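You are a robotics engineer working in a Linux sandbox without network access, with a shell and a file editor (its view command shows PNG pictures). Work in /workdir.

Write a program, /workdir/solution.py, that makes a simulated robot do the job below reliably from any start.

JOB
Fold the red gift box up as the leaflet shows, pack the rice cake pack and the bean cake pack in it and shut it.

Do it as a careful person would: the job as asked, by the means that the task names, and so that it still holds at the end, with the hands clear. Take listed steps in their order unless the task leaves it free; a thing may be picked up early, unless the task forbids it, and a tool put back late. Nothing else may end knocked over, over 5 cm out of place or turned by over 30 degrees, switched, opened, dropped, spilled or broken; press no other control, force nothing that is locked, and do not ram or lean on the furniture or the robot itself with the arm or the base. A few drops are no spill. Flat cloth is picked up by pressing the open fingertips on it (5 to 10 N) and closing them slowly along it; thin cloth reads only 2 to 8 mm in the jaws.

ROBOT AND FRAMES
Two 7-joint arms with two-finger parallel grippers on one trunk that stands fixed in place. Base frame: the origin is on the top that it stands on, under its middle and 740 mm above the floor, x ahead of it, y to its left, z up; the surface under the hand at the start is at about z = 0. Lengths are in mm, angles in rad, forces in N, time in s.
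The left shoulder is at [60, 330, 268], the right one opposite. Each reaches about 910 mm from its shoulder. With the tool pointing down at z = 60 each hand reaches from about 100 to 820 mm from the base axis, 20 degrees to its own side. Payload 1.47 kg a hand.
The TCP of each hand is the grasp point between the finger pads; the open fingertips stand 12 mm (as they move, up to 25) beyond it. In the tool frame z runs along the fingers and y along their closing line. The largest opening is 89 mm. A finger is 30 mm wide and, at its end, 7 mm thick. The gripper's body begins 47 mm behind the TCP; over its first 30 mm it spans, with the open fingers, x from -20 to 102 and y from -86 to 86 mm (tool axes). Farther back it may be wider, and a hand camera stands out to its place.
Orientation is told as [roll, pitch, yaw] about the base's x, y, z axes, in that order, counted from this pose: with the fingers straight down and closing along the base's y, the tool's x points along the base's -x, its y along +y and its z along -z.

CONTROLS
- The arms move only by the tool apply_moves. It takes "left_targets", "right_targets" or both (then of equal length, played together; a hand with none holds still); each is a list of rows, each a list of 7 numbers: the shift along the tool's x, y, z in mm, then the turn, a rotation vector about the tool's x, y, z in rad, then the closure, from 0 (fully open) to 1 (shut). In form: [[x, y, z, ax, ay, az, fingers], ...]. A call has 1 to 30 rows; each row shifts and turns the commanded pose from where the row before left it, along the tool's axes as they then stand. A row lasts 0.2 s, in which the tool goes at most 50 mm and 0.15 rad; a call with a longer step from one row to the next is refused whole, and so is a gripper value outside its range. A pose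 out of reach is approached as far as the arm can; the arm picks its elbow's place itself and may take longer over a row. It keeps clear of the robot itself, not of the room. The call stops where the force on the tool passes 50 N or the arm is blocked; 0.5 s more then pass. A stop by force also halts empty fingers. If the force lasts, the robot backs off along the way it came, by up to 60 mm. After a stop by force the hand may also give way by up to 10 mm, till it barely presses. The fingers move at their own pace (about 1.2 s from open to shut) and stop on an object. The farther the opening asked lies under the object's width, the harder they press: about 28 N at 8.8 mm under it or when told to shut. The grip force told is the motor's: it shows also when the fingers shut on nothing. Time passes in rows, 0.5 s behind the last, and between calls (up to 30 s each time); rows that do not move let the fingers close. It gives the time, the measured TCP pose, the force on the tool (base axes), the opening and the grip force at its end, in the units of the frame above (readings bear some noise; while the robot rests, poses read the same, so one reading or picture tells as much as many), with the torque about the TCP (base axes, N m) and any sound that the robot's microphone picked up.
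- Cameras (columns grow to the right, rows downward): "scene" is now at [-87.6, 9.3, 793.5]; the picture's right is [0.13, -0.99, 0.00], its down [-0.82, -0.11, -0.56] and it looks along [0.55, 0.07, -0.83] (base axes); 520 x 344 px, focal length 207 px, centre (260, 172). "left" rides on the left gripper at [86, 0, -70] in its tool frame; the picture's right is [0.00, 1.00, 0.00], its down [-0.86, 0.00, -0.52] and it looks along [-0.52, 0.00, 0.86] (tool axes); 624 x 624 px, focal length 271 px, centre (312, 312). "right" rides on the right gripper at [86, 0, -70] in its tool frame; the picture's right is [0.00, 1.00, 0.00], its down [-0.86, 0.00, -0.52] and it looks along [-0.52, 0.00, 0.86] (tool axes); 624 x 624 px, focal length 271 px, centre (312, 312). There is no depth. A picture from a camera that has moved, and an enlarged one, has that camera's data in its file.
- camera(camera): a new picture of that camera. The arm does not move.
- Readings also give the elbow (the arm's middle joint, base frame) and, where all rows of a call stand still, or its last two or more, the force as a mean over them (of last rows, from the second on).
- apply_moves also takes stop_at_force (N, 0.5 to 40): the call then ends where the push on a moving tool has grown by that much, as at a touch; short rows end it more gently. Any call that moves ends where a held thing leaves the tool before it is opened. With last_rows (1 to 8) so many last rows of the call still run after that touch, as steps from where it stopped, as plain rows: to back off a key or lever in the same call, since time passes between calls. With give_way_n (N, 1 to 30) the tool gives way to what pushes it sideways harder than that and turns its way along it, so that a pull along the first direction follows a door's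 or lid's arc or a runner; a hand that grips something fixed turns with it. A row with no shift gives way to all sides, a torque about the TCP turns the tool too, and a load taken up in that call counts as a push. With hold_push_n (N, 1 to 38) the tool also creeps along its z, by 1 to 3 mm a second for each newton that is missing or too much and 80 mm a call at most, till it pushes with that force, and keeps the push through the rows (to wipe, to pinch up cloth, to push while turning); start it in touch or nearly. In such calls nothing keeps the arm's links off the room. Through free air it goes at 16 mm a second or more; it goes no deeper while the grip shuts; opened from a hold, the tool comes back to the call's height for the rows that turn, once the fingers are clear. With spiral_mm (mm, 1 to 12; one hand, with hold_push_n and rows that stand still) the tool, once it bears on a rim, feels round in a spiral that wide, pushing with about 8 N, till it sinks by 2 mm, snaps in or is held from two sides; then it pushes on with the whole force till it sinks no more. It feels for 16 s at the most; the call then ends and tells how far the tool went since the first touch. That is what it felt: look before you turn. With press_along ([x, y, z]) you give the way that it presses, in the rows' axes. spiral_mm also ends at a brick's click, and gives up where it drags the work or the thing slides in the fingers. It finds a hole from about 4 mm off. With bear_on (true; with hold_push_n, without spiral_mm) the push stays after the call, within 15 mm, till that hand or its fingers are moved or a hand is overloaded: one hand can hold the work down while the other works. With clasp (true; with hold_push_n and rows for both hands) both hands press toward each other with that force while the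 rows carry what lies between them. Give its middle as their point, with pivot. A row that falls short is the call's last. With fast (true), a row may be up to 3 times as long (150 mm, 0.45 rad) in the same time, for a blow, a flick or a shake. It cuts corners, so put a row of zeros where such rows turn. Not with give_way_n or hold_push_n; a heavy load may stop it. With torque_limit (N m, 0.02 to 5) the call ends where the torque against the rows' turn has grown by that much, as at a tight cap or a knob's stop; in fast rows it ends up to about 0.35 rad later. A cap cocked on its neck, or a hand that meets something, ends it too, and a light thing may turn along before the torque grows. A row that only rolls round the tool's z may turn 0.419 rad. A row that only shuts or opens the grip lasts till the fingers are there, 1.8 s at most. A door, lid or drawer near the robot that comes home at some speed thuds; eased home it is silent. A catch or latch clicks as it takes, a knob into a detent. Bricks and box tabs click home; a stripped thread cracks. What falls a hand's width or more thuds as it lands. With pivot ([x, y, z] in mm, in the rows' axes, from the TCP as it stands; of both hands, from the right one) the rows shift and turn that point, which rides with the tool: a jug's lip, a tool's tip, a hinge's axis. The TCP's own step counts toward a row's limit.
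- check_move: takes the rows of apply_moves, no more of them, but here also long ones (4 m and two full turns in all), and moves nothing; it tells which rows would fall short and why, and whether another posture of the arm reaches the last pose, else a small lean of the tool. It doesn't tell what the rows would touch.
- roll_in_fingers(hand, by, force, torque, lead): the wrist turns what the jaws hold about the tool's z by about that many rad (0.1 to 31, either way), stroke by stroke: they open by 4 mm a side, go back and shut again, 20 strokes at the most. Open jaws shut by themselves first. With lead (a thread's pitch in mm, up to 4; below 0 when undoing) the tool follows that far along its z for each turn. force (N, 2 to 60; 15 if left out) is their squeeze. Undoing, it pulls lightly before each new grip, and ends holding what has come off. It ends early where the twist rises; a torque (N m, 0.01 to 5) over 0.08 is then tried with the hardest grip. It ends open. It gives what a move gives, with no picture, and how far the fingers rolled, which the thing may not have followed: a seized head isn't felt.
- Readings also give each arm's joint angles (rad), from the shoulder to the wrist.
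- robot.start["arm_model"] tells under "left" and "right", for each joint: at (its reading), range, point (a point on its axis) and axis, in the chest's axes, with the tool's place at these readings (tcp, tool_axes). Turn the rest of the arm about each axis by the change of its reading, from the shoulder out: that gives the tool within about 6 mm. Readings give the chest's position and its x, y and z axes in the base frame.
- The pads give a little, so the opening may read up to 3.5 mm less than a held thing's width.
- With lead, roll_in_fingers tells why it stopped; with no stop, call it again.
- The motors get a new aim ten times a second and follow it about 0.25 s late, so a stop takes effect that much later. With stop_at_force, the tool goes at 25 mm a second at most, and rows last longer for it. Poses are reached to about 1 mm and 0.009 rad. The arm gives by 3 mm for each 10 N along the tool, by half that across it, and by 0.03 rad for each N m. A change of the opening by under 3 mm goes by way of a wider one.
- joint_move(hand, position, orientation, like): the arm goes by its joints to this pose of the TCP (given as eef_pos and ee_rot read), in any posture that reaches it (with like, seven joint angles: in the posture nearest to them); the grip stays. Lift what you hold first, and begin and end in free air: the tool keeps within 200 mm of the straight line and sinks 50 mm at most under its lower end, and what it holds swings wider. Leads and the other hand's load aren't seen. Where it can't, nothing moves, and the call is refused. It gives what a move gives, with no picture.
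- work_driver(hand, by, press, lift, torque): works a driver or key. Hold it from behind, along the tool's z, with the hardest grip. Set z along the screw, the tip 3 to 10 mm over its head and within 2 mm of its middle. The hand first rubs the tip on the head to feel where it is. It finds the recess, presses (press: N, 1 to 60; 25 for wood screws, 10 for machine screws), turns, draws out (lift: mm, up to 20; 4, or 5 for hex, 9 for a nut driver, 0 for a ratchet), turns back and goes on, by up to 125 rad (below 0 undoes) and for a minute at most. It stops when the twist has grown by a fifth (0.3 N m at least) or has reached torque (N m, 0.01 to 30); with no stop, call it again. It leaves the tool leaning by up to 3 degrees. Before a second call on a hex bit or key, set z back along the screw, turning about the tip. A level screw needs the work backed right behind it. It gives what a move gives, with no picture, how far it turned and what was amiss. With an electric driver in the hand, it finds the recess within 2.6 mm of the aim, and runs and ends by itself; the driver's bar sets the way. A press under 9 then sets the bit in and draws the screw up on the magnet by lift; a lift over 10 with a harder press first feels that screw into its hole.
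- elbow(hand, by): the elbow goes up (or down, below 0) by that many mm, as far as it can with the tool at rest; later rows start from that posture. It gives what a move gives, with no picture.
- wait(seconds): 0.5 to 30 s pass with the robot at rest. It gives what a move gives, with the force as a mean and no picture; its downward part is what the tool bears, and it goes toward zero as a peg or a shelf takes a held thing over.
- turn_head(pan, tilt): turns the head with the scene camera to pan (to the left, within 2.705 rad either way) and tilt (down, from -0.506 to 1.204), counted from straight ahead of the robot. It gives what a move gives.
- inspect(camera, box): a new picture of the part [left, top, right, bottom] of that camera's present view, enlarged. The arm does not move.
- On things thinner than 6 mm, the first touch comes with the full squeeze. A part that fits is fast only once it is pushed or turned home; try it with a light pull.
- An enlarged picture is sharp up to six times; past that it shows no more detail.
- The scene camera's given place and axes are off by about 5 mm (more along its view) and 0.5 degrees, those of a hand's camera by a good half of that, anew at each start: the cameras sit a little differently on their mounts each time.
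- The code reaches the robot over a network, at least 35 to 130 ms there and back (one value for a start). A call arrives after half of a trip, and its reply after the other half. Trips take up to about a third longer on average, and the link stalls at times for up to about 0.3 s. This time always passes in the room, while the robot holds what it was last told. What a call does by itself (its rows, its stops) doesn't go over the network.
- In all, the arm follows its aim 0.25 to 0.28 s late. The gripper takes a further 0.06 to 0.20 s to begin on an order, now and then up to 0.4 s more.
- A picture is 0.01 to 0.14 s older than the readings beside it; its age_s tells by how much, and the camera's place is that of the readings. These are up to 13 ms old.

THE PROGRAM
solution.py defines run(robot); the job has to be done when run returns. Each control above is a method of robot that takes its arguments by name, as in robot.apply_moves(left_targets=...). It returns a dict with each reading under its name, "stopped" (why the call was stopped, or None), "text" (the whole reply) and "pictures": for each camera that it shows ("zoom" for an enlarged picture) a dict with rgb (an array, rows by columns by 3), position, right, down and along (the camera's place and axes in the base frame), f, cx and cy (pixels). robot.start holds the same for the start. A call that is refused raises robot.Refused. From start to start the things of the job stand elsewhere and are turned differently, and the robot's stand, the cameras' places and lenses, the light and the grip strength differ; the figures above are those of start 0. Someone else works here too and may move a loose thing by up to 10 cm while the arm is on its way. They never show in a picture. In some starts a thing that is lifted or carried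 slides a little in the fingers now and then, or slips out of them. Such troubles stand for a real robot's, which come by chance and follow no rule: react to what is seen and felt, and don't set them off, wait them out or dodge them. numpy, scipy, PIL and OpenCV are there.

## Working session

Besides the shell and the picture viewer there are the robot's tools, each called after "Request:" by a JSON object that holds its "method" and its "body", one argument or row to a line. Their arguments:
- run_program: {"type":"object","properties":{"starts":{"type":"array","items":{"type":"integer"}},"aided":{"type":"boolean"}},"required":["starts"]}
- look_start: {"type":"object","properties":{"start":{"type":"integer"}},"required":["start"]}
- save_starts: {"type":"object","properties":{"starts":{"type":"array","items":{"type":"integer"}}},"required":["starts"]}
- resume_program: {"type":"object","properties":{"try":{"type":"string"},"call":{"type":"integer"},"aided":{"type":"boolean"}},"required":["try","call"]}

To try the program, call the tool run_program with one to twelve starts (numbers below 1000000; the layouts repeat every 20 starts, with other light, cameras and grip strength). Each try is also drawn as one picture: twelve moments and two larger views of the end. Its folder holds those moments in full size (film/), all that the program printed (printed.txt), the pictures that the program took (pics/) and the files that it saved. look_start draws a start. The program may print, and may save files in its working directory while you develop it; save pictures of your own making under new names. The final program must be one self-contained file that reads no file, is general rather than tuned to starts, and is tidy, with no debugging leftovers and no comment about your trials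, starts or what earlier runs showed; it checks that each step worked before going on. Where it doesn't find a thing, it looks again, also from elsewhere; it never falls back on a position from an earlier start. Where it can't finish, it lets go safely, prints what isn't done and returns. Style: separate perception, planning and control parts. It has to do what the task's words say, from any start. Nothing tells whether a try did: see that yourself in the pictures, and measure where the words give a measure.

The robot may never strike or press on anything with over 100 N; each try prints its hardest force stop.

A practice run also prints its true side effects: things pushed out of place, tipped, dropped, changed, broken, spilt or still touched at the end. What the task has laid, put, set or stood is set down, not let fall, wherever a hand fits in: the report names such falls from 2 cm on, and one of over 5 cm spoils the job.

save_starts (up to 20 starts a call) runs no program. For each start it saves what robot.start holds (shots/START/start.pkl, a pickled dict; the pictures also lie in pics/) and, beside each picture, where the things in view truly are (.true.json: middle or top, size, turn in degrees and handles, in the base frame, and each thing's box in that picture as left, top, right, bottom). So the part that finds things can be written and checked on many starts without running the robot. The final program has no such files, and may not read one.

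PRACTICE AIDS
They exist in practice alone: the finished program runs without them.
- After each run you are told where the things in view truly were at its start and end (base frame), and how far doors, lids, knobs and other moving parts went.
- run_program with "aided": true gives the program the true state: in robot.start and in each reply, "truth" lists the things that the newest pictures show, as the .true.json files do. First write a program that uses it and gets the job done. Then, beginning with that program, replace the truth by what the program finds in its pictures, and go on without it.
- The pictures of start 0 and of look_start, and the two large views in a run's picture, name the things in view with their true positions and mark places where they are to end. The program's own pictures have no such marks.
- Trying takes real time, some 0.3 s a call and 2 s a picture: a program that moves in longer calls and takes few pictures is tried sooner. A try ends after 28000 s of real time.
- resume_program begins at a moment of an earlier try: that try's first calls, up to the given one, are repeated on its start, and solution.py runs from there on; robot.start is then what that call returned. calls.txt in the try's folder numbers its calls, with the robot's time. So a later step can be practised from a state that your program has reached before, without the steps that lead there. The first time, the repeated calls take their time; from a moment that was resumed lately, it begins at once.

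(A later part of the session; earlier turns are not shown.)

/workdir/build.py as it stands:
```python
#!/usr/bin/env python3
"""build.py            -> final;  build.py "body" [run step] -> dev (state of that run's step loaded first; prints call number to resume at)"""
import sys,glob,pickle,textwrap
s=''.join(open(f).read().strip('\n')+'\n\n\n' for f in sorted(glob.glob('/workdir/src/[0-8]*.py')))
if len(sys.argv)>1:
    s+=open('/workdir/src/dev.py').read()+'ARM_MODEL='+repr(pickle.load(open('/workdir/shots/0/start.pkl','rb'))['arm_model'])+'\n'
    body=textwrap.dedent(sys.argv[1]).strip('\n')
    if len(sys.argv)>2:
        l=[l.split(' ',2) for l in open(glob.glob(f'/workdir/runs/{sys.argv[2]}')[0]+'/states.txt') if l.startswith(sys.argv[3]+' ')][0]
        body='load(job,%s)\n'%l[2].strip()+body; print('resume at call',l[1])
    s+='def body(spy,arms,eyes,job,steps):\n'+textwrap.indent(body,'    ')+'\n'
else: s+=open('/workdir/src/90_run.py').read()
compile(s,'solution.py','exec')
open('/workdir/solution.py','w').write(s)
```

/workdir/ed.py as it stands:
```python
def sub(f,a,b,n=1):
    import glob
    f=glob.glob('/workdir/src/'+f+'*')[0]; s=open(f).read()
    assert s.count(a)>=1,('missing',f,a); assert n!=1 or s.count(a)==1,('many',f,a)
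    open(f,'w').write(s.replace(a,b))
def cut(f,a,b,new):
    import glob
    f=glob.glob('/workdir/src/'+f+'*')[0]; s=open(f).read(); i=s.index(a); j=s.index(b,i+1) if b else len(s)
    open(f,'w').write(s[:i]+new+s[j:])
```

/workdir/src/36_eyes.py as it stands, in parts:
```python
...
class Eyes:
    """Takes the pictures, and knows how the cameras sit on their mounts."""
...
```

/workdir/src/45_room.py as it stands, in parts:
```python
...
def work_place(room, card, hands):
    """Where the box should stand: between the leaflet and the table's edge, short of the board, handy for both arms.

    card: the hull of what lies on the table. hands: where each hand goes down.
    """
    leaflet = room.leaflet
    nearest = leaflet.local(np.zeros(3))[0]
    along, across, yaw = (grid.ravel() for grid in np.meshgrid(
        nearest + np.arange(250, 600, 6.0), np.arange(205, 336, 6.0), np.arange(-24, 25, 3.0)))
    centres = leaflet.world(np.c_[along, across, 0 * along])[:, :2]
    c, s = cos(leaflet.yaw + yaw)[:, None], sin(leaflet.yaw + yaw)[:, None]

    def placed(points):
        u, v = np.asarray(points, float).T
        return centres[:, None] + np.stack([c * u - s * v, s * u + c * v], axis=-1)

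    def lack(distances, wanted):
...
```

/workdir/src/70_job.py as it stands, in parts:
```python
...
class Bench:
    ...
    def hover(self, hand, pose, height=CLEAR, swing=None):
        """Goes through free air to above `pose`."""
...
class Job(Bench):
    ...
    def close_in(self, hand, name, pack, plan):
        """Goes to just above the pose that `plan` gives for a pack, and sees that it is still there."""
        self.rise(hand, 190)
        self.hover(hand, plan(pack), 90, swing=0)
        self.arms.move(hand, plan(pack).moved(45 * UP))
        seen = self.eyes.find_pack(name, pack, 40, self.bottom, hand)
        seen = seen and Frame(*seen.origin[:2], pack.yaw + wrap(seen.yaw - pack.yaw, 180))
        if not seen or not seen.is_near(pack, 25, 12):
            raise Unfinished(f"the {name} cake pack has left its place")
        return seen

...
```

```bash
cd /workdir && python3 - <<'EOF'
from ed import *
sub('45','np.arange(250, 600, 6.0)','np.arange(130, 600, 6.0)')
sub('70','self.hover(hand, plan(pack), 90, swing=0)','self.hover(hand, plan(pack), 90, swing=15 * (hand == "right"))')
EOF
export OMP_NUM_THREADS=1 OPENBLAS_NUM_THREADS=1; python3 wp.py | grep -E '^(0|1|14|16) '; ./build.py "steps()"
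```

```text
0 | (330,182,10) L199 R573 lf46 bd20 ed65 po63 | (468,196,-5) L218 R543 lf92 bd59 ed44 po126 | l0,0,0 | l0,0,0
1 | (320,204,18) L173 R606 lf41 bd38 ed47 po65 | (452,206,-3) L198 R540 lf79 bd32 ed41 po109 | l0,0,0 | l0,0,0
14 | (336,53,-47) L352 R424 lf51 bd250 ed62 po107 | (487,-116,-47) L420 R466 lf58 bd153 ed81 po244 | r0,5,0 | r0,30,0
16 | (328,175,7) L202 R557 lf34 bd25 ed70 po60 | (466,176,-5) L215 R524 lf63 bd33 ed63 po132 | l0,0,0 | l0,0,0
```

Request:
{"method": "run_program", "body": {
  "starts": [1,14,16,19],
  "aided": true
}}

```text
start 1: the program ran to its end; ended at 82 s after 86 calls; force stops 0; side effects: none; picture: runs/049_start1/film.png
truly, at the start (base frame, mm): red gift box middle [294.0, 168.0, 2.0], turned 95.0 degrees; rice cake pack middle [631.0, 221.0, 17.0], turned -56.0 degrees; red gift box inside top [292.0, 168.0, 3.0], turned 95.0 degrees; bean cake pack middle [713.0, 277.0, 17.0], turned -56.0 degrees; leaflet middle [283.0, -90.0, 133.0], turned -174.0 degrees; red gift box left front ear middle [394.0, 60.0, 2.0], turned to -0.0 degrees (shut 90.0, open 0.0); red gift box left side middle [304.0, 52.0, 2.0], turned to -0.0 degrees (shut 90.0, open 0.0); red gift box inner wall middle [455.0, 183.0, 2.0], turned to -0.0 degrees (shut 90.0, open 0.0); red gift box wall top middle [422.0, 180.0, 2.0], turned to -0.0 degrees (shut 90.0, open 0.0); red gift box right front ear middle [374.0, 293.0, 2.0], turned to -0.0 degrees (shut 90.0, open 0.0); red gift box front wall middle [388.0, 177.0, 2.0], turned to -0.0 degrees (shut 90.0, open 0.0); red gift box right side middle [284.0, 285.0, 2.0], turned to -0.0 degrees (shut 90.0, open 0.0); red gift box left back ear middle [215.0, 44.0,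 2.0], turned to 0.0 degrees (shut 90.0, open 0.0); red gift box right back ear middle [194.0, 277.0, 2.0], turned to 0.0 degrees (shut 90.0, open 0.0); red gift box back wall middle [200.0, 160.0, 2.0], turned to -0.0 degrees (shut 90.0, open 0.0); bamboo board middle [672.0, 249.0, 6.0], turned -56.0 degrees
truly, at the end (base frame, mm): red gift box middle [330.0, 200.0, 2.0], turned 102.0 degrees; rice cake pack middle [631.0, 221.0, 17.0], turned -56.0 degrees; red gift box inside top [329.0, 200.0, 3.0], turned 102.0 degrees; bean cake pack middle [713.0, 277.0, 17.0], turned -56.0 degrees; red gift box back wall middle [238.0, 181.0, 2.0], turned to 0.0 degrees (shut 90.0, open 0.0); red gift box left side middle [355.0, 86.0, 2.0], turned to 0.1 degrees (shut 90.0, open 0.0); red gift box front wall middle [423.0, 220.0, 2.0], turned to 0.0 degrees (shut 90.0, open 0.0); red gift box left back ear middle [267.0, 67.0, 2.0], turned to 0.1 degrees (shut 90.0, open 0.0); red gift box right side middle [306.0, 315.0, 2.0], turned to 0.2 degrees (shut 90.0, open 0.0); red gift box left front ear middle [443.0, 104.0, 2.0], turned to 0.0 degrees (shut 90.0, open 0.0); red gift box wall top middle [456.0, 227.0, 2.0], turned to 0.0 degrees (shut 90.0, open 0.0); red gift box right back ear middle [218.0, 296.0, 2.0], turned to 0.2 degrees (shut 90.0, open 0.0); red gift box lid middle [150.0, 162.0, 2.0], turned to -0.0 degrees (shut 90.0, open 0.0); red gift box right front ear middle [394.0, 333.0, 2.0], turned to 0.0 degrees (shut 90.0, open 0.0); red gift box inner wall middle [489.0, 234.0, 2.0], turned to 0.0 degrees (shut 90.0, open 0.0); red gift box left lid wing middle [169.0, 60.0, 2.0], turned to 0.0 degrees (shut 90.0, open 0.0)
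truly, parts that move: red gift box left front ear turns from 90 (shut) to 0 (open) degrees: -0 at the start, -0 to -0 on the way, 0 at the end; red gift box left side turns from 90 (shut) to 0 (open) degrees: -0 at the start, -0 to 0.1 on the way, 0.1 at the end; red gift box inner wall turns from 90 (shut) to 0 (open) degrees: -0 at the start, -0 to -0 on the way, 0 at the end; red gift box wall top turns from 90 (shut) to 0 (open) degrees: -0 at the start, -0 to -0 on the way, 0 at the end; red gift box right front ear turns from 90 (shut) to 0 (open) degrees: -0 at the start, -0 to -0 on the way, 0 at the end; red gift box front wall turns from 90 (shut) to 0 (open) degrees: -0 at the start, -0 to -0 on the way, 0 at the end; red gift box right side turns from 90 (shut) to 0 (open) degrees: -0 at the start, -0 to 0.2 on the way, 0.2 at the end; red gift box left back ear turns from 90 (shut) to 0 (open) degrees: 0 at the start, 0 to 0.1 on the way, 0.1 at the end
FAILED 86 85:it does not stay as it should

start 14: the program ran to its end; ended at 443 s after 396 calls; force stops 0; side effects: none; picture: runs/049_start14/film.png
truly, at the start (base frame, mm): red gift box middle [429.0, -56.0, 2.0], turned 53.0 degrees; rice cake pack middle [738.0, -263.0, 17.0], turned -141.0 degrees; red gift box inside top [427.0, -55.0, 3.0], turned 53.0 degrees; bean cake pack middle [801.0, -340.0, 17.0], turned -141.0 degrees; leaflet middle [222.0, -256.0, 133.0], turned 133.0 degrees; red gift box right back ear middle [428.0, 92.0, 2.0], turned to 0.0 degrees (shut 90.0, open 0.0); red gift box back wall middle [354.0, 2.0, 2.0], turned to -0.0 degrees (shut 90.0, open 0.0); red gift box right lid wing middle [343.0, 141.0, 2.0], turned to 0.0 degrees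 (shut 90.0, open 0.0); red gift box lid middle [283.0, 57.0, 2.0], turned to -0.0 degrees (shut 90.0, open 0.0); red gift box right side middle [500.0, 37.0, 2.0], turned to -0.0 degrees (shut 90.0, open 0.0); red gift box left front ear middle [429.0, -203.0, 2.0], turned to -0.0 degrees (shut 90.0, open 0.0); red gift box lid flap middle [215.0, 108.0, 2.0], turned to -0.0 degrees (shut 90.0, open 0.0); red gift box left back ear middle [286.0, -94.0, 2.0], turned to 0.0 degrees (shut 90.0, open 0.0); red gift box left lid wing middle [217.0, -24.0, 2.0], turned to 0.0 degrees (shut 90.0, open 0.0); red gift box right front ear middle [572.0, -18.0, 2.0], turned to -0.0 degrees (shut 90.0, open 0.0); red gift box front wall middle [504.0, -113.0, 2.0], turned to -0.0 degrees (shut 90.0, open 0.0)
truly, at the end (base frame, mm): red gift box middle [489.0, -118.0, 2.0], turned 43.0 degrees; rice cake pack middle [738.0, -263.0, 17.0], turned -141.0 degrees; red gift box inside top [487.0, -116.0, 3.0], turned 43.0 degrees; bean cake pack middle [801.0, -340.0, 17.0], turned -141.0 degrees; red gift box right back ear middle [490.0, -35.0, 32.0], turned to 92.9 degrees (shut 90.0, open 0.0); red gift box wall top middle [530.0, -162.0, 63.0], turned to 88.3 degrees (shut 90.0, open 0.0); red gift box right side middle [552.0, -58.0, 32.0], turned to 89.7 degrees (shut 90.0, open 0.0); red gift box left back ear middle [404.0, -112.0, 32.0], turned to 87.9 degrees (shut 90.0, open 0.0); red gift box lid middle [362.0, 16.0, 2.0], turned to 0.0 degrees (shut 90.0, open 0.0); red gift box inner wall middle [528.0, -159.0, 33.0], turned to 91.0 degrees (shut 90.0, open 0.0); red gift box front wall middle [533.0, -164.0, 32.0], turned to 89.5 degrees (shut 90.0, open 0.0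); red gift box back wall middle [424.0, -49.0, 2.0], turned to -0.0 degrees (shut 90.0, open 0.0); red gift box left lid wing middle [284.0, -53.0, 2.0], turned to 1.0 degrees (shut 90.0, open 0.0); red gift box left side middle [425.0, -177.0, 32.0], turned to 89.3 degrees (shut 90.0, open 0.0); red gift box lid flap middle [304.0, 78.0, 2.0], turned to 0.1 degrees (shut 90.0, open 0.0); red gift box right lid wing middle [436.0, 90.0, 2.0], turned to 0.2 degrees (shut 90.0, open 0.0)
truly, parts that move: red gift box right back ear turns from 90 (shut) to 0 (open) degrees: 0 at the start, -6.2 to 161.6 on the way, 92.9 at the end; red gift box back wall turns from 90 (shut) to 0 (open) degrees: -0 at the start, -0.7 to 0.1 on the way, -0 at the end; red gift box right lid wing turns from 90 (shut) to 0 (open) degrees: 0 at the start, 0 to 0.3 on the way, 0.2 at the end; red gift box lid turns from 90 (shut) to 0 (open) degrees: -0 at the start, -0.1 to 0.3 on the way, 0 at the end; red gift box right side turns from 90 (shut) to 0 (open) degrees: -0 at the start, -0 to 137.9 on the way, 89.7 at the end; red gift box left front ear turns from 90 (shut) to 0 (open) degrees: -0 at the start, -4.7 to 156.7 on the way, 89.6 at the end; red gift box lid flap turns from 90 (shut) to 0 (open) degrees: -0 at the start, -0 to 0.1 on the way, 0.1 at the end; red gift box left back ear turns from 90 (shut) to 0 (open) degrees: 0 at the start, -4.6 to 157.6 on the way, 87.9 at the end
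FAILED 396 339:a move was cut short: out of reach 343:a move was cut short: out of reach 369:a move was cut short: out of reach 391:a move was cut short: out of reach

start 16: the program ran to its end; ended at 85 s after 88 calls; force stops 0; side effects: none; picture: runs/049_start16/film.png
truly, at the start (base frame, mm): red gift box middle [293.0, 151.0, 2.0], turned 82.0 degrees; rice cake pack middle [643.0, 46.0, 17.0], turned 3.0 degrees; red gift box inside top [291.0, 151.0, 3.0], turned 82.0 degrees; bean cake pack middle [638.0, 146.0, 17.0], turned 3.0 degrees; leaflet middle [315.0, -101.0, 133.0], turned 178.0 degrees; red gift box right front ear middle [399.0, 254.0, 2.0], turned to -0.0 degrees (shut 90.0, open 0.0); red gift box left front ear middle [366.0, 22.0, 2.0], turned to -0.0 degrees (shut 90.0, open 0.0); red gift box right side middle [309.0, 267.0, 2.0], turned to -0.0 degrees (shut 90.0, open 0.0); red gift box inner wall middle [453.0, 128.0, 2.0], turned to -0.0 degrees (shut 90.0, open 0.0); red gift box wall top middle [420.0, 133.0, 2.0], turned to -0.0 degrees (shut 90.0, open 0.0); red gift box front wall middle [387.0, 138.0, 2.0], turned to -0.0 degrees (shut 90.0, open 0.0); red gift box left side middle [276.0, 35.0, 2.0], turned to -0.0 degrees (shut 90.0, open 0.0); bamboo board middle [640.0, 96.0, 6.0], turned 3.0 degrees; red gift box right back ear middle [220.0, 279.0, 2.0], turned to 0.0 degrees (shut 90.0, open 0.0); red gift box left back ear middle [187.0, 48.0, 2.0], turned to 0.0 degrees (shut 90.0, open 0.0); red gift box back wall middle [199.0, 164.0, 2.0], turned to -0.0 degrees (shut 90.0, open 0.0)
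truly, at the end (base frame, mm): red gift box middle [338.0, 211.0, 2.0], turned 96.0 degrees; rice cake pack middle [643.0, 46.0, 17.0], turned 3.0 degrees; red gift box inside top [336.0, 210.0, 3.0], turned 96.0 degrees; bean cake pack middle [638.0, 146.0, 17.0], turned 3.0 degrees; red gift box back wall middle [244.0, 200.0, 2.0], turned to 0.0 degrees (shut 90.0, open 0.0); red gift box left side middle [351.0, 94.0, 2.0], turned to 0.2 degrees (shut 90.0, open 0.0); red gift box front wall middle [432.0, 221.0, 2.0], turned to -0.0 degrees (shut 90.0, open 0.0); red gift box left back ear middle [261.0, 84.0, 2.0], turned to 0.1 degrees (shut 90.0, open 0.0); red gift box right side middle [325.0, 327.0, 2.0], turned to 0.2 degrees (shut 90.0, open 0.0); red gift box wall top middle [466.0, 225.0, 2.0], turned to 0.0 degrees (shut 90.0, open 0.0); red gift box right back ear middle [235.0, 317.0, 2.0], turned to 0.2 degrees (shut 90.0, open 0.0); red gift box left front ear middle [440.0, 104.0, 2.0], turned to -0.0 degrees (shut 90.0, open 0.0); red gift box lid middle [155.0, 190.0, 2.0], turned to -0.0 degrees (shut 90.0, open 0.0); red gift box right front ear middle [415.0, 337.0, 2.0], turned to 0.0 degrees (shut 90.0, open 0.0); red gift box inner wall middle [499.0, 228.0, 2.0], turned to 0.0 degrees (shut 90.0, open 0.0); red gift box left lid wing middle [163.0, 87.0, 2.0], turned to 0.1 degrees (shut 90.0, open 0.0)
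truly, parts that move: red gift box right front ear turns from 90 (shut) to 0 (open) degrees: -0 at the start, -0 to -0 on the way, 0 at the end; red gift box left front ear turns from 90 (shut) to 0 (open) degrees: -0 at the start, -0 to -0 on the way, -0 at the end; red gift box right side turns from 90 (shut) to 0 (open) degrees: -0 at the start, -0 to 0.2 on the way, 0.2 at the end; red gift box inner wall turns from 90 (shut) to 0 (open) degrees: -0 at the start, -0 to -0 on the way, 0 at the end; red gift box wall top turns from 90 (shut) to 0 (open) degrees: -0 at the start, -0 to -0 on the way, 0 at the end; red gift box front wall turns from 90 (shut) to 0 (open) degrees: -0 at the start, -0 to -0 on the way, -0 at the end; red gift box left side turns from 90 (shut) to 0 (open) degrees: -0 at the start, -0 to 0.2 on the way, 0.2 at the end; red gift box right back ear turns from 90 (shut) to 0 (open) degrees: 0 at the start, 0 to 0.2 on the way, 0.2 at the end
FAILED 88 87:it does not stay as it should

start 19: the program ran to its end; ended at 680 s after 594 calls; force stops 0; side effects: none; picture: runs/049_start19/film.png
truly, at the start (base frame, mm): red gift box middle [472.0, 248.0, 2.0], turned 92.0 degrees; rice cake pack middle [766.0, 24.0, 17.0], turned 154.0 degrees; red gift box inside top [470.0, 248.0, 3.0], turned 92.0 degrees; bean cake pack middle [722.0, -65.0, 17.0], turned 154.0 degrees; leaflet middle [367.0, -73.0, 133.0], turned -173.0 degrees; bamboo board middle [744.0, -21.0, 6.0], turned 154.0 degrees; red gift box right back ear middle [378.0, 362.0, 2.0], turned to 0.0 degrees (shut 90.0, open 0.0); red gift box right side middle [468.0, 365.0, 2.0], turned to -0.0 degrees (shut 90.0, open 0.0); red gift box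 back wall middle [377.0, 245.0, 2.0], turned to -0.0 degrees (shut 90.0, open 0.0); red gift box right lid wing middle [282.0, 346.0, 2.0], turned to 0.0 degrees (shut 90.0, open 0.0); red gift box right front ear middle [559.0, 367.0, 2.0], turned to -0.0 degrees (shut 90.0, open 0.0); red gift box left front ear middle [565.0, 133.0, 2.0], turned to -0.0 degrees (shut 90.0, open 0.0); red gift box lid middle [288.0, 242.0, 2.0], turned to -0.0 degrees (shut 90.0, open 0.0); red gift box front wall middle [567.0, 250.0, 2.0], turned to -0.0 degrees (shut 90.0, open 0.0); red gift box left side middle [475.0, 130.0, 2.0], turned to -0.0 degrees (shut 90.0, open 0.0); red gift box wall top middle [600.0, 251.0, 2.0], turned to 0.0 degrees (shut 90.0, open 0.0)
truly, at the end (base frame, mm): red gift box middle [402.0, 204.0, 2.0], turned 100.0 degrees; red gift box left lid wing middle [412.0, 123.0, 40.0], turned to 92.1 degrees (shut 90.0, open 0.0); red gift box right lid wing middle [384.0, 282.0, 40.0], turned to 93.7 degrees (shut 90.0, open 0.0); red gift box right side middle [387.0, 289.0, 32.0], turned to 89.5 degrees (shut 90.0, open 0.0); red gift box left side middle [417.0, 118.0, 32.0], turned to 89.3 degrees (shut 90.0, open 0.0); red gift box left front ear middle [472.0, 158.0, 32.0], turned to 89.6 degrees (shut 90.0, open 0.0); leaflet middle [367.0, -73.0, 133.0], turned -173.0 degrees; red gift box wall top middle [462.0, 214.0, 63.0], turned to 87.7 degrees (shut 90.0, open 0.0); red gift box lid middle [395.0, 202.0, 62.0], turned to 92.4 degrees (shut 90.0, open 0.0); red gift box left back ear middle [352.0, 136.0, 32.0], turned to 89.5 degrees (shut 90.0, open 0.0); red gift box right back ear middle [332.0, 249.0, 32.0], turned to 89.5 degrees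 (shut 90.0, open 0.0); red gift box lid flap middle [454.0, 213.0, 36.0], turned to 87.4 degrees (shut 90.0, open 0.0); red gift box inner wall middle [459.0, 213.0, 33.0], turned to 91.7 degrees (shut 90.0, open 0.0); red gift box front wall middle [466.0, 215.0, 32.0], turned to 89.5 degrees (shut 90.0, open 0.0); red gift box back wall middle [338.0, 192.0, 32.0], turned to 88.0 degrees (shut 90.0, open 0.0); bamboo board middle [744.0, -21.0, 6.0], turned 154.0 degrees
truly, parts that move: red gift box right back ear turns from 90 (shut) to 0 (open) degrees: 0 at the start, -5.3 to 160.9 on the way, 89.5 at the end; red gift box right side turns from 90 (shut) to 0 (open) degrees: -0 at the start, -0 to 137.4 on the way, 89.5 at the end; red gift box back wall turns from 90 (shut) to 0 (open) degrees: -0 at the start, -0.9 to 90 on the way, 88 at the end; red gift box right lid wing turns from 90 (shut) to 0 (open) degrees: 0 at the start, 0 to 163.6 on the way, 93.7 at the end; red gift box right front ear turns from 90 (shut) to 0 (open) degrees: -0 at the start, -5.3 to 159.3 on the way, 89.6 at the end; red gift box left front ear turns from 90 (shut) to 0 (open) degrees: -0 at the start, -4.5 to 157.6 on the way, 89.6 at the end; red gift box lid turns from 90 (shut) to 0 (open) degrees: -0 at the start, -0.1 to 92.5 on the way, 92.4 at the end; red gift box front wall turns from 90 (shut) to 0 (open) degrees: -0 at the start, -0 to 90.4 on the way, 89.5 at the end
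DONE 594
```

```bash
cd /workdir && for r in 16 19; do grep -E 'drag' runs/049_start$r/log.txt | grep box= | cut -c1-110 | head -5; done; grep -B3 -m1 TROUBLE runs/049_start14/log.txt | cut -c1-200;  grep -m2 leaflet runs/049_start14/log.txt | grep -o 'leaflet=.*' | cut -c1-40; for r in 19 14; do grep -oE ' c[0-9]+[ufw]' runs/049_start$r/log.txt | sort -t c -k2 -n | head -3 | xargs; done
```

```text
33 42 drag L 320,195,22 w85 F-1,-2,6 o0 e23 box=324,194,2,y-2,t0
49 54 drag L 320,193,21 w86 F-2,-2,10 o0 e23 box=334,205,2,y3,t0
65 67 drag L 321,194,21 w86 F-2,0,11 o0 e23 box=337,209,2,y5,t0
82 80 drag L 322,193,21 w86 F-2,-4,14 o0 e23 box=338,211,2,y6,t0
39 48 drag L 360,199,21 w85 F2,2,11 o0 e26 box=415,237,2,y4,t0
56 62 drag L 360,197,21 w85 F3,1,7 o0 e24 box=391,231,2,y7,t0
73 75 drag L 360,198,21 w85 F1,-1,6 o0 e24 box=381,229,2,y8,t0
88 86 drag L 359,197,22 w85 F2,2,6 o0 e24 box=377,227,2,y9,t0
335 386 rise L 552,-57,153 w51 F-1,0,1 o0 e56 
LOOK err -0.5,-0.1,0.2  share 0.64 
339 388 rise L 553,-56,211 w51 F0,0,-1 o0 e76  left hand out of reach, approached as far as the arm can: row 2 (row 2: joint 1 at its end (1 is at the shoulder); short by 12.0 mm and 0.0 rad)
TROUBLE a move was cut short: out of reach
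leaflet=222,-256,133,y133,t0
c56w c88u c99w
c91f c92f c110f
```

```bash
cd /workdir; wc -l src/*; cat build.py; cat ed.py
```

```text
  115 src/10_geometry.py
   69 src/20_box.py
   17 src/22_things.py
   73 src/30_pictures.py
  171 src/32_seebox.py
   84 src/34_seeroom.py
   88 src/36_eyes.py
  112 src/40_arm.py
   73 src/45_room.py
  100 src/47_grasp.py
  157 src/50_folds.py
  129 src/60_control.py
  404 src/70_job.py
   12 src/90_run.py
   97 src/dev.py
 1701 total
#!/usr/bin/env python3
"""build.py            -> final;  build.py "body" [run step] -> dev (state of that run's step loaded first; prints call number to resume at)"""
import sys,glob,pickle,textwrap
s=''.join(open(f).read().strip('\n')+'\n\n\n' for f in sorted(glob.glob('/workdir/src/[0-8]*.py')))
if len(sys.argv)>1:
    s+=open('/workdir/src/dev.py').read()+'ARM_MODEL='+repr(pickle.load(open('/workdir/shots/0/start.pkl','rb'))['arm_model'])+'\n'
    body=textwrap.dedent(sys.argv[1]).strip('\n')
    if len(sys.argv)>2:
        l=[l.split(' ',2) for l in open(glob.glob(f'/workdir/runs/{sys.argv[2]}')[0]+'/states.txt') if l.startswith(sys.argv[3]+' ')][0]
        body='load(job,%s)\n'%l[2].strip()+body; print('resume at call',l[1])
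    s+='def body(spy,arms,eyes,job,steps):\n'+textwrap.indent(body,'    ')+'\n'
else: s+=open('/workdir/src/90_run.py').read()
compile(s,'solution.py','exec')
open('/workdir/solution.py','w').write(s)
def sub(f,a,b,n=1):
    import glob
    f=glob.glob('/workdir/src/'+f+'*')[0]; s=open(f).read()
    assert s.count(a)>=1,('missing',f,a); assert n!=1 or s.count(a)==1,('many',f,a)
    open(f,'w').write(s.replace(a,b))
def cut(f,a,b,new):
    import glob
    f=glob.glob('/workdir/src/'+f+'*')[0]; s=open(f).read(); i=s.index(a); j=s.index(b,i+1) if b else len(s)
    open(f,'w').write(s[:i]+new+s[j:])
```

```bash
cd /workdir; cat src/70_job.py
```

```text
# ======================================================================================
# The job: moves that the steps share
# ======================================================================================

CLEAR, OVER_LEAFLET = 130.0, LEAFLET_TOP[2] + 45
SWING = {"left": 35.0, "right": 0.0}
PARKED = {"left": (330, 420), "right": (300, -290)}
TRIES = 4


class Bench:
    """Both hands at the box, and what is known of it."""

    def __init__(self, arms, eyes):
        self.arms, self.eyes = arms, eyes
        self.box = self.room = self.holding = None
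        self.folds = dict(FLAT)

    def look(self, *changed):
        seen = self.eyes.find_box(self.box, self.folds, changed)
        if not seen:
            raise Unfinished("the box is not seen")
        self.box, self.folds = seen

    def look_again(self, *changed):
        """Looks for the box, if need be farther round with the hands out of the way, and from above."""
        for make_way, reach in [(lambda: None, 112), (lambda: [self.park(hand) for hand in HANDS], 240),
                                (lambda: self.stand_by("left"), 240)]:
            make_way()
            seen = self.eyes.find_box(self.box, self.folds, changed, reach)
            if seen:
                self.box, self.folds = seen
                return
        raise Unfinished("the box is not found again")

    def until(self, act, worked, *changed):
        """Does act(attempt) and looks at the changed panels, until it has worked."""
        trouble = "it does not stay as it should"
        for attempt in range(TRIES):
            try:
                act(attempt)
            except Unfinished as failure:
                trouble = failure
                self.back_off()
            self.look_again(*changed)
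            if worked():
                return
        raise Unfinished(trouble)

    def back_off(self):
        """Lets go and lifts both hands, the one that holds the box down last."""
        for hand in sorted(HANDS, key=lambda hand: bool(self.holding) and self.holding[0] == hand):
            with contextlib.suppress(Unfinished):
                if self.arms.carrying == hand and self.arms.grips(hand):
                    self.arms.lower(hand, self.arms.aim[hand].tip()[2])
                if self.arms.carrying == hand:
                    self.arms.carrying = None
                if self.arms.grips(hand):
                    self.arms.grip(hand, min(WIDE, self.arms.pose(hand).opening + 12))
                self.rise(hand, self.headroom(), stride=12)

    def headroom(self):
        return max(CLEAR, 30 + folded_point("floor", self.folds, (HALF_LENGTH, 0, WALL))[2])

    def rise(self, hand, height=CLEAR, **pace):
        aim = self.arms.aim[hand]
        if self.holding and self.holding[0] == hand:
            self.holding = None
        if aim.tip()[2] < height - 1:
            self.arms.move(hand, *[within_reach(hand, aim.moved(by * UP)) for by in steps(0, height - aim.tip()[2], 40)], **pace)

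    def hover(self, hand, pose, height=CLEAR, swing=None):
        """Goes through free air to above `pose`."""
        arms, swing = self.arms, SWING[hand] if swing is None else swing
        gate = self.room and leaflet_gate(self.room, arms.aim[hand], pose, OVER_LEAFLET)
        self.rise(hand, min(height, 200) if gate else height)
        if gate:
            arms.swing_to(hand, gate, SWING[hand])
        arms.swing_to(hand, within_reach(hand, pose.moved(max(0.0, height - pose.tip()[2]) * UP)), swing)
        if abs(arms.aim[hand].opening - pose.opening) > 1:
            arms.grip(hand, pose.opening)

    def approach(self, hand, plan, height=CLEAR, swing=None):
        """Hovers over the pose that `plan` gives for the box, and sees that the box is still there."""
        for _ in range(TRIES):
            pose = plan(self.box)
            self.hover(hand, pose, height, swing)
            self.look()
            if np.linalg.norm(plan(self.box).place - pose.place) < 8:
                return plan(self.box)
        raise Unfinished("the box does not stay in its place")

    def wait_at(self, hand, pose, height):
        if np.linalg.norm(pose.place - self.arms.aim[hand].place) > 20:
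            self.hover(hand, pose, height)

    def stand_by(self, hand):
        self.wait_at(hand, hand_pose(self.box, (40, SIGN[hand] * 150, 200), 0), 200)

    def park(self, hand):
        self.wait_at(hand, hand_pose(Frame(*PARKED[hand], 0), OVER_LEAFLET * UP, 0), 200 if self.room else OVER_LEAFLET)

    def hold(self, hand, how):
        if self.holding == (hand, how):
            return
        self.stand_by(OTHER[hand])
        pose = self.approach(hand, lambda box: how.pose(box, hand), self.headroom(), how.swing if hand == "left" else 15)
        self.arms.move(hand, pose.moved(10 * UP))
        self.arms.move(hand, pose.moved(-3 * UP), stride=4)
        self.arms.press(hand, self.box.axes @ how.push, slack=3.5)
        self.holding = hand, how

    def take_side(self, hand, **how):
        self.arms.move(hand, self.approach(hand, lambda box: gripping_side(box, hand, **how).opened(60)))
        self.arms.grip(hand, 0)

    def let_go(self, hand):
        self.arms.grip(hand, 50)
        self.rise(hand)

    def drag(self, hand, poses, force):
        """Presses the fingertips on a thing at the first of these poses and draws it along the others."""
        self.arms.move(hand, poses[0].moved(6 * UP))
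        self.arms.press(hand, -force * UP)
        deeper = self.arms.aim[hand].place - poses[0].place
        self.arms.move(hand, *[pose.moved(deeper) for pose in poses[1:]], stride=10, twist=0.08)
        self.rise(hand, 60)

    def slide_box(self, needs):
        """Brings the box to a place with room for the next steps, by its left side if that is up."""
        def slide(_):
            if self.folds["left side"] < 60:
                self.approach("left", dragging_blank, 80)
                self.drag("left", [dragging_blank(box) for box in [self.box] + self.box.way_to(goal)], 8)
            else:
                self.stand_by("right")
                self.take_side("left")
                self.arms.move("left", *[gripping_side(box, "left") for box in self.box.way_to(goal)])
                self.let_go("left")
            self.box = goal
        goal = work_place(self.room, *needs)
        if not self.box.is_near(goal, 10, 3):
            self.until(slide, lambda: self.box.is_near(goal, 12, 4))

    def prise_up(self, hand, panel, camera, opening, angle):
        """Lifts a flat panel by the friction of a pad on its edge."""
        arms, out = self.arms, self.box.axes @ panel.out
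        start, *slide = (at_edge(self.box, panel, camera, opening, gap, z) for gap, z in [(7, 10), (7, -0.5), (0, -0.5)])
        arms.move(hand, start)
        arms.move(hand, *slide, stride=4)
        arms.press(hand, -9 * out, slack=6)
        self.box = self.box.shifted(*(arms.pose(hand).tip(out) - slide[-1].tip(out)) @ out * panel.out[:2])
        arms.move(hand, *[arms.aim[hand].moved(panel.length * ((cos(a) - 1) * out + sin(a) * UP)) for a in [2, *steps(0, angle, 5)]])
        arms.move(hand, arms.aim[hand].moved(29 * out), stride=12)


# ======================================================================================
# The job: its steps
# ======================================================================================

class Job(Bench):
    def __init__(self, arms, eyes):
        super().__init__(arms, eyes)
        self.packed = []

    def steps(self):
        return [("finding the things", self.survey), ("folding the sides up", self.fold_sides),
                ("folding the ears in", self.fold_ears), ("rolling the front wall over", self.fold_front_wall),
                ("folding the back wall up", self.fold_back_wall), ("folding the wings and the flap in", self.fold_wings),
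                ("packing the cakes", self.pack_cakes), ("shutting the lid", self.shut_lid)]

    # ---- finding the things

    def survey(self):
        for hand in HANDS:
            self.park(hand)
        self.box = blank = self.eyes.find_blank()
        self.room = self.eyes.find_room(blank)
        self.calibrate("left", [(70, 0, 75, 150), (-30, 0, 60, 110), (20, 10, -100, 150)])
        self.room = self.eyes.find_room(blank)
        self.slide_box(ROOM_FOR_TRAY)
        self.stand_by("left")
        self.calibrate("right", [(40, -50, 0, 150), (0, -70, 90, 130), (0, -50, -75, 130)])

    def calibrate(self, hand, views):
        """Looks at the flat box from several sides, which shows how the cameras sit on their mounts."""
        for _ in range(TRIES):
            pictures = [self.eyes.close_up(Shape(self.box, FLAT).points, 20)]
            for u, v, camera, height in views:
                self.hover(hand, hand_pose(self.box, (u, v, height), camera), 100)
                pictures.append(self.eyes.take(hand))
            if self.eyes.calibrate(pictures, self.box):
                return self.look_again()
            self.stand_by(hand)
            self.look_again()
        raise Unfinished("the cameras do not agree on the box")

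    # ---- folding

    def crease(self, hand, name, hold, camera, most, seconds, least):
        """Bends a panel to `most` for some seconds, so that it stays at `least` or more."""
        arms, panel = self.arms, PANELS[name]

        def bend(attempt):
            def pushing(angle):
                return pushing_panel(self.box, panel, bearing_off_stop, angle)
            self.hold(OTHER[hand], hold)
            bearing_off_stop = off_wrist_stop(hand, self.box, panel.outside(0, panel.length), camera)
            self.approach(hand, lambda _: pushing(20), self.headroom())
            far = most + 3 * attempt * (self.folds[name] > least - 15)
            if self.folds[name] < 20:
                self.prise_up(hand, panel, bearing_off_stop, 55, 50)
            away = self.box.axes @ panel.out
            arms.move(hand, pushing(21).moved(8 * away), stride=12)
            arms.move(hand, *map(pushing, steps(11, far, 10)))
            arms.wait(seconds)
            arms.move(hand, *map(pushing, steps(far, far - 30, 15)), pushing(min(120, far - 30)).moved(0.4 * far * away + 16 * UP), stride=15)
            self.rise(hand, 100)
            self.folds[name] = least + 7
        self.until(bend, lambda: self.folds[name] >= least, name)

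    def fold_sides(self):
        for hand in HANDS:
            self.crease(hand, hand + " side", ON_FLOOR, camera=0, most=140, seconds=4, least=70)

    def fold_ear(self, hand, end, gap):
        name = f"{hand} {'front' if end > 0 else 'back'} ear"

        def sweep_in(attempt):
            tight = gap - 2 * attempt * (self.folds[name] > 70)
            self.hold(OTHER[hand], ON_FLOOR)
            self.approach(hand, lambda box: ear_ways(box, hand, end, tight)[0][0], 85)
            (start, *sweep), (*back, up) = ear_ways(self.box, hand, end, tight)
            self.arms.move(hand, start)
            self.arms.move(hand, *sweep, stride=9)
            self.arms.wait(2)
            self.arms.move(hand, *back, stride=12)
            self.arms.move(hand, up)
            self.folds[name] = 89
        self.until(sweep_in, lambda: self.folds[name] >= 80, name)

    def fold_ears(self):
        for hand, gap in (("right", 19), ("left", 16)):
            for end in (1, -1):
                self.fold_ear(hand, end, gap)

    def fold_front_wall(self):
        arms = self.arms

        def roll(_):
            self.stand_by("left")
            self.take_side("right", u=-30, camera=180)
            arms.move("right", arms.aim["right"].moved(-5 * UP))
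            self.approach("left", lambda box: at_edge(box, inner_wall(), 90, WIDE, 7, 0), swing=0)
            self.prise_up("left", inner_wall(), 90, WIDE, 55)
            arms.grip("left", 0)
            for poses, pace in front_wall_strokes(self.box):
                arms.move("left", *poses, **pace)
            self.let_go("right")
            arms.move("right", on_wall_top(self.box, 110), on_wall_top(self.box, 76))
            arms.move("right", on_wall_top(self.box, 64), stride=4)
            arms.press("right", self.box.axes @ vec(-1, 0, -25))
            arms.grip("left", 30)
            arms.press("right", self.box.axes @ vec(-2, 0, -34))
            arms.wait(2)
            self.rise("right")
            self.rise("left")
            self.folds.update({"front wall": 90, "wall top": 87, "inner wall": 93, "left side": 89, "right side": 89})
        arms.clicked = False
        self.until(roll, lambda: arms.clicked and self.folds["front wall"] > 84, "front wall")

    def fold_back_wall(self):
        """Creases the back wall by tipping the tray over it, which leaves the lid flat for the next step."""
        def tip(_):
            self.hold("right", ON_LID)
            arms.move("left", self.approach("left", lambda box: tipping_tray(box, 0, 10), self.headroom(), swing=0))
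            for first in (-6, 26, 58):
                arms.move("left", *[tipping_tray(self.box, angle) for angle in steps(first, first + 32, 6)])
            arms.wait(2)
            arms.move("left", *[tipping_tray(self.box, angle) for angle in steps(90, 45, 9)], tipping_tray(self.box, 45, 20))
            self.stand_by("left")
            self.folds["floor"] = 40
        arms = self.arms
        self.slide_box(ROOM_FOR_WINGS)
        self.until(tip, lambda: self.folds["floor"] > 28, "floor")

    def fold_wings(self):
        def lay_tray(_):
            self.stand_by("right")
            tilt = self.folds["floor"]
            self.approach("left", lambda box: laying_tray(box, tilt + 20), 190)
            for first, last in ((tilt + 26, 0.7 * tilt), (0.7 * tilt, 0)):
                self.arms.move("left", *[laying_tray(self.box, angle) for angle in steps(first, last, 6)])
            self.rise("left")
            self.folds.update({"floor": 0, "back wall": self.folds["back wall"] + tilt - 3})
        self.crease("left", "left wing", ON_LID, camera=0, most=163, seconds=4, least=88)
        self.crease("right", "flap", ON_LID, camera=-90, most=100, seconds=0.5, least=40)
        self.crease("right", "right wing", ON_LID, camera=0, most=163, seconds=4, least=88)
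        self.until(lay_tray, lambda: self.folds["floor"] < 5, "floor", "back wall")
        self.folds["floor"] = 0.0
        self.slide_box(ROOM_FOR_LID)

    # ---- packing

    def in_box(self, pack):
        return np.all(np.abs(self.box.local(pack.origin)[:2]) < (50, 70))

    def bottom(self, pack):
        """The height of what a pack at this place lies on."""
        if self.in_box(pack):
            return CARD + PACK[2] * len(self.packed)
        return BOARD_TOP if distance_to(self.room.board, BOARD_HALF, pack.origin[:2]) < 0 else 0.0

    def locate(self, name):
        """Looks for a pack on the board, on the way from there and at the box: from afar, then from above."""
        places = [self.room.board, *self.room.board.way_to(self.box, 2)]
        for hand in HANDS:
            self.park(hand)
        self.room.board = self.eyes.find_board(self.room.board) or self.room.board
        for hand, place in itertools.product((None, "left"), places):
            if hand:
                self.hover(hand, looking_at(hand, place), 190, swing=0)
            pack = self.eyes.find_pack(name, place, 170, self.bottom, hand)
            if pack:
                return pack
        raise Unfinished(f"the {name} cake pack is not found")

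    def close_in(self, hand, name, pack, plan):
        """Goes to just above the pose that `plan` gives for a pack, and sees that it is still there."""
        self.rise(hand, 190)
        self.hover(hand, plan(pack), 90, swing=15 * (hand == "right"))
        self.arms.move(hand, plan(pack).moved(45 * UP))
        seen = self.eyes.find_pack(name, pack, 40, self.bottom, hand)
        seen = seen and Frame(*seen.origin[:2], pack.yaw + wrap(seen.yaw - pack.yaw, 180))
        if not seen or not seen.is_near(pack, 25, 12):
            raise Unfinished(f"the {name} cake pack has left its place")
        return seen

    def tow(self, name, pack):
        """Draws and turns a pack that lies too far away to be grasped."""
        others = [self.locate(other) for other in CAKES if other not in (name, *self.packed)]
        tow = plan_tow(pack, self.bottom(pack), self.room, others)
        if not tow:
            raise Unfinished(f"the {name} cake pack is out of reach")
        hand, pack, goal, plan = tow
        pack = self.close_in(hand, name, pack, plan)
        self.drag(hand, [plan(place) for place in [pack] + pack.way_to(goal)], 5)

    def carry_in(self, name):
        arms, pack = self.arms, self.locate(name)
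        for _ in range(2):
            if not plan_grasp(pack, self.bottom(pack), self.room):
                self.tow(name, pack)
                pack = self.locate(name)
        bottom, level = self.bottom(pack), self.bottom(self.box)
        grasp = plan_grasp(pack, bottom, self.room)
        if not grasp:
            raise Unfinished(f"the {name} cake pack is out of reach")
        hand, squeeze = grasp.hand, PACK[1] - 8
        pack = self.close_in(hand, name, facing_away(hand, pack), lambda place: grasp.pose(place, bottom, 72))
        arms.move(hand, grasp.pose(pack, bottom + 35, 72), grasp.pose(pack, bottom, 72), stride=15)
        arms.grip(hand, squeeze)
        if not arms.grips(hand):
            raise Unfinished(f"the {name} cake pack is not in the fingers")
        arms.carrying = hand
        self.rise(hand, 85, stride=15)
        self.approach(hand, lambda box: grasp.pose(grasp.place_in(box), 80, squeeze), 80)
        place = grasp.place_in(self.box)
        held = self.eyes.find_pack(name, place, 32, lambda _: 80, hand) or place
        arms.move(hand, grasp.pose(place.shifted(-place.local(held.origin)[0], 0), 72, squeeze))
        arms.lower(hand, 72 - level + 8)
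        arms.carrying = None
        arms.grip(hand, PACK[1] + 10)
        self.rise(hand)

    def pack_cakes(self):
        def lies_in_box(name):
            self.hover("left", hand_pose(self.box, (-9, 0, CLEAR), -90, 58), CLEAR)
            pack = self.eyes.find_pack(name, self.box, 48, self.bottom, "left")
            return pack and lets_lid_shut(self.box, pack)
        packs = {name: self.locate(name) for name in CAKES}
        for name in packing_order(packs, self.room):
            self.until(lambda _: self.carry_in(name), lambda: lies_in_box(name))
            self.packed.append(name)

    # ---- shutting

    def shut_lid(self):
        def shut(_):
            self.hold("left", ON_RIM)
            self.look()
            strokes = lid_strokes(self.box, min(self.folds["back wall"], 60))
            if self.folds["lid"] > 70 and self.folds["flap"] > 75:
                strokes = strokes[-3:]
            self.hover("right", strokes[0][0][0], 190)
            for poses, pace in strokes:
                self.arms.move("right", *poses, **pace)
            self.arms.wait(3)
            for hand in ("right", "left"):
                self.stand_by(hand)
            self.folds.update({"back wall": 89, "lid": 91, "flap": 88})
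        self.until(shut, lambda: self.folds["back wall"] + self.folds["lid"] > 175 and self.folds["flap"] > 60, "back wall", "lid", "flap")
```

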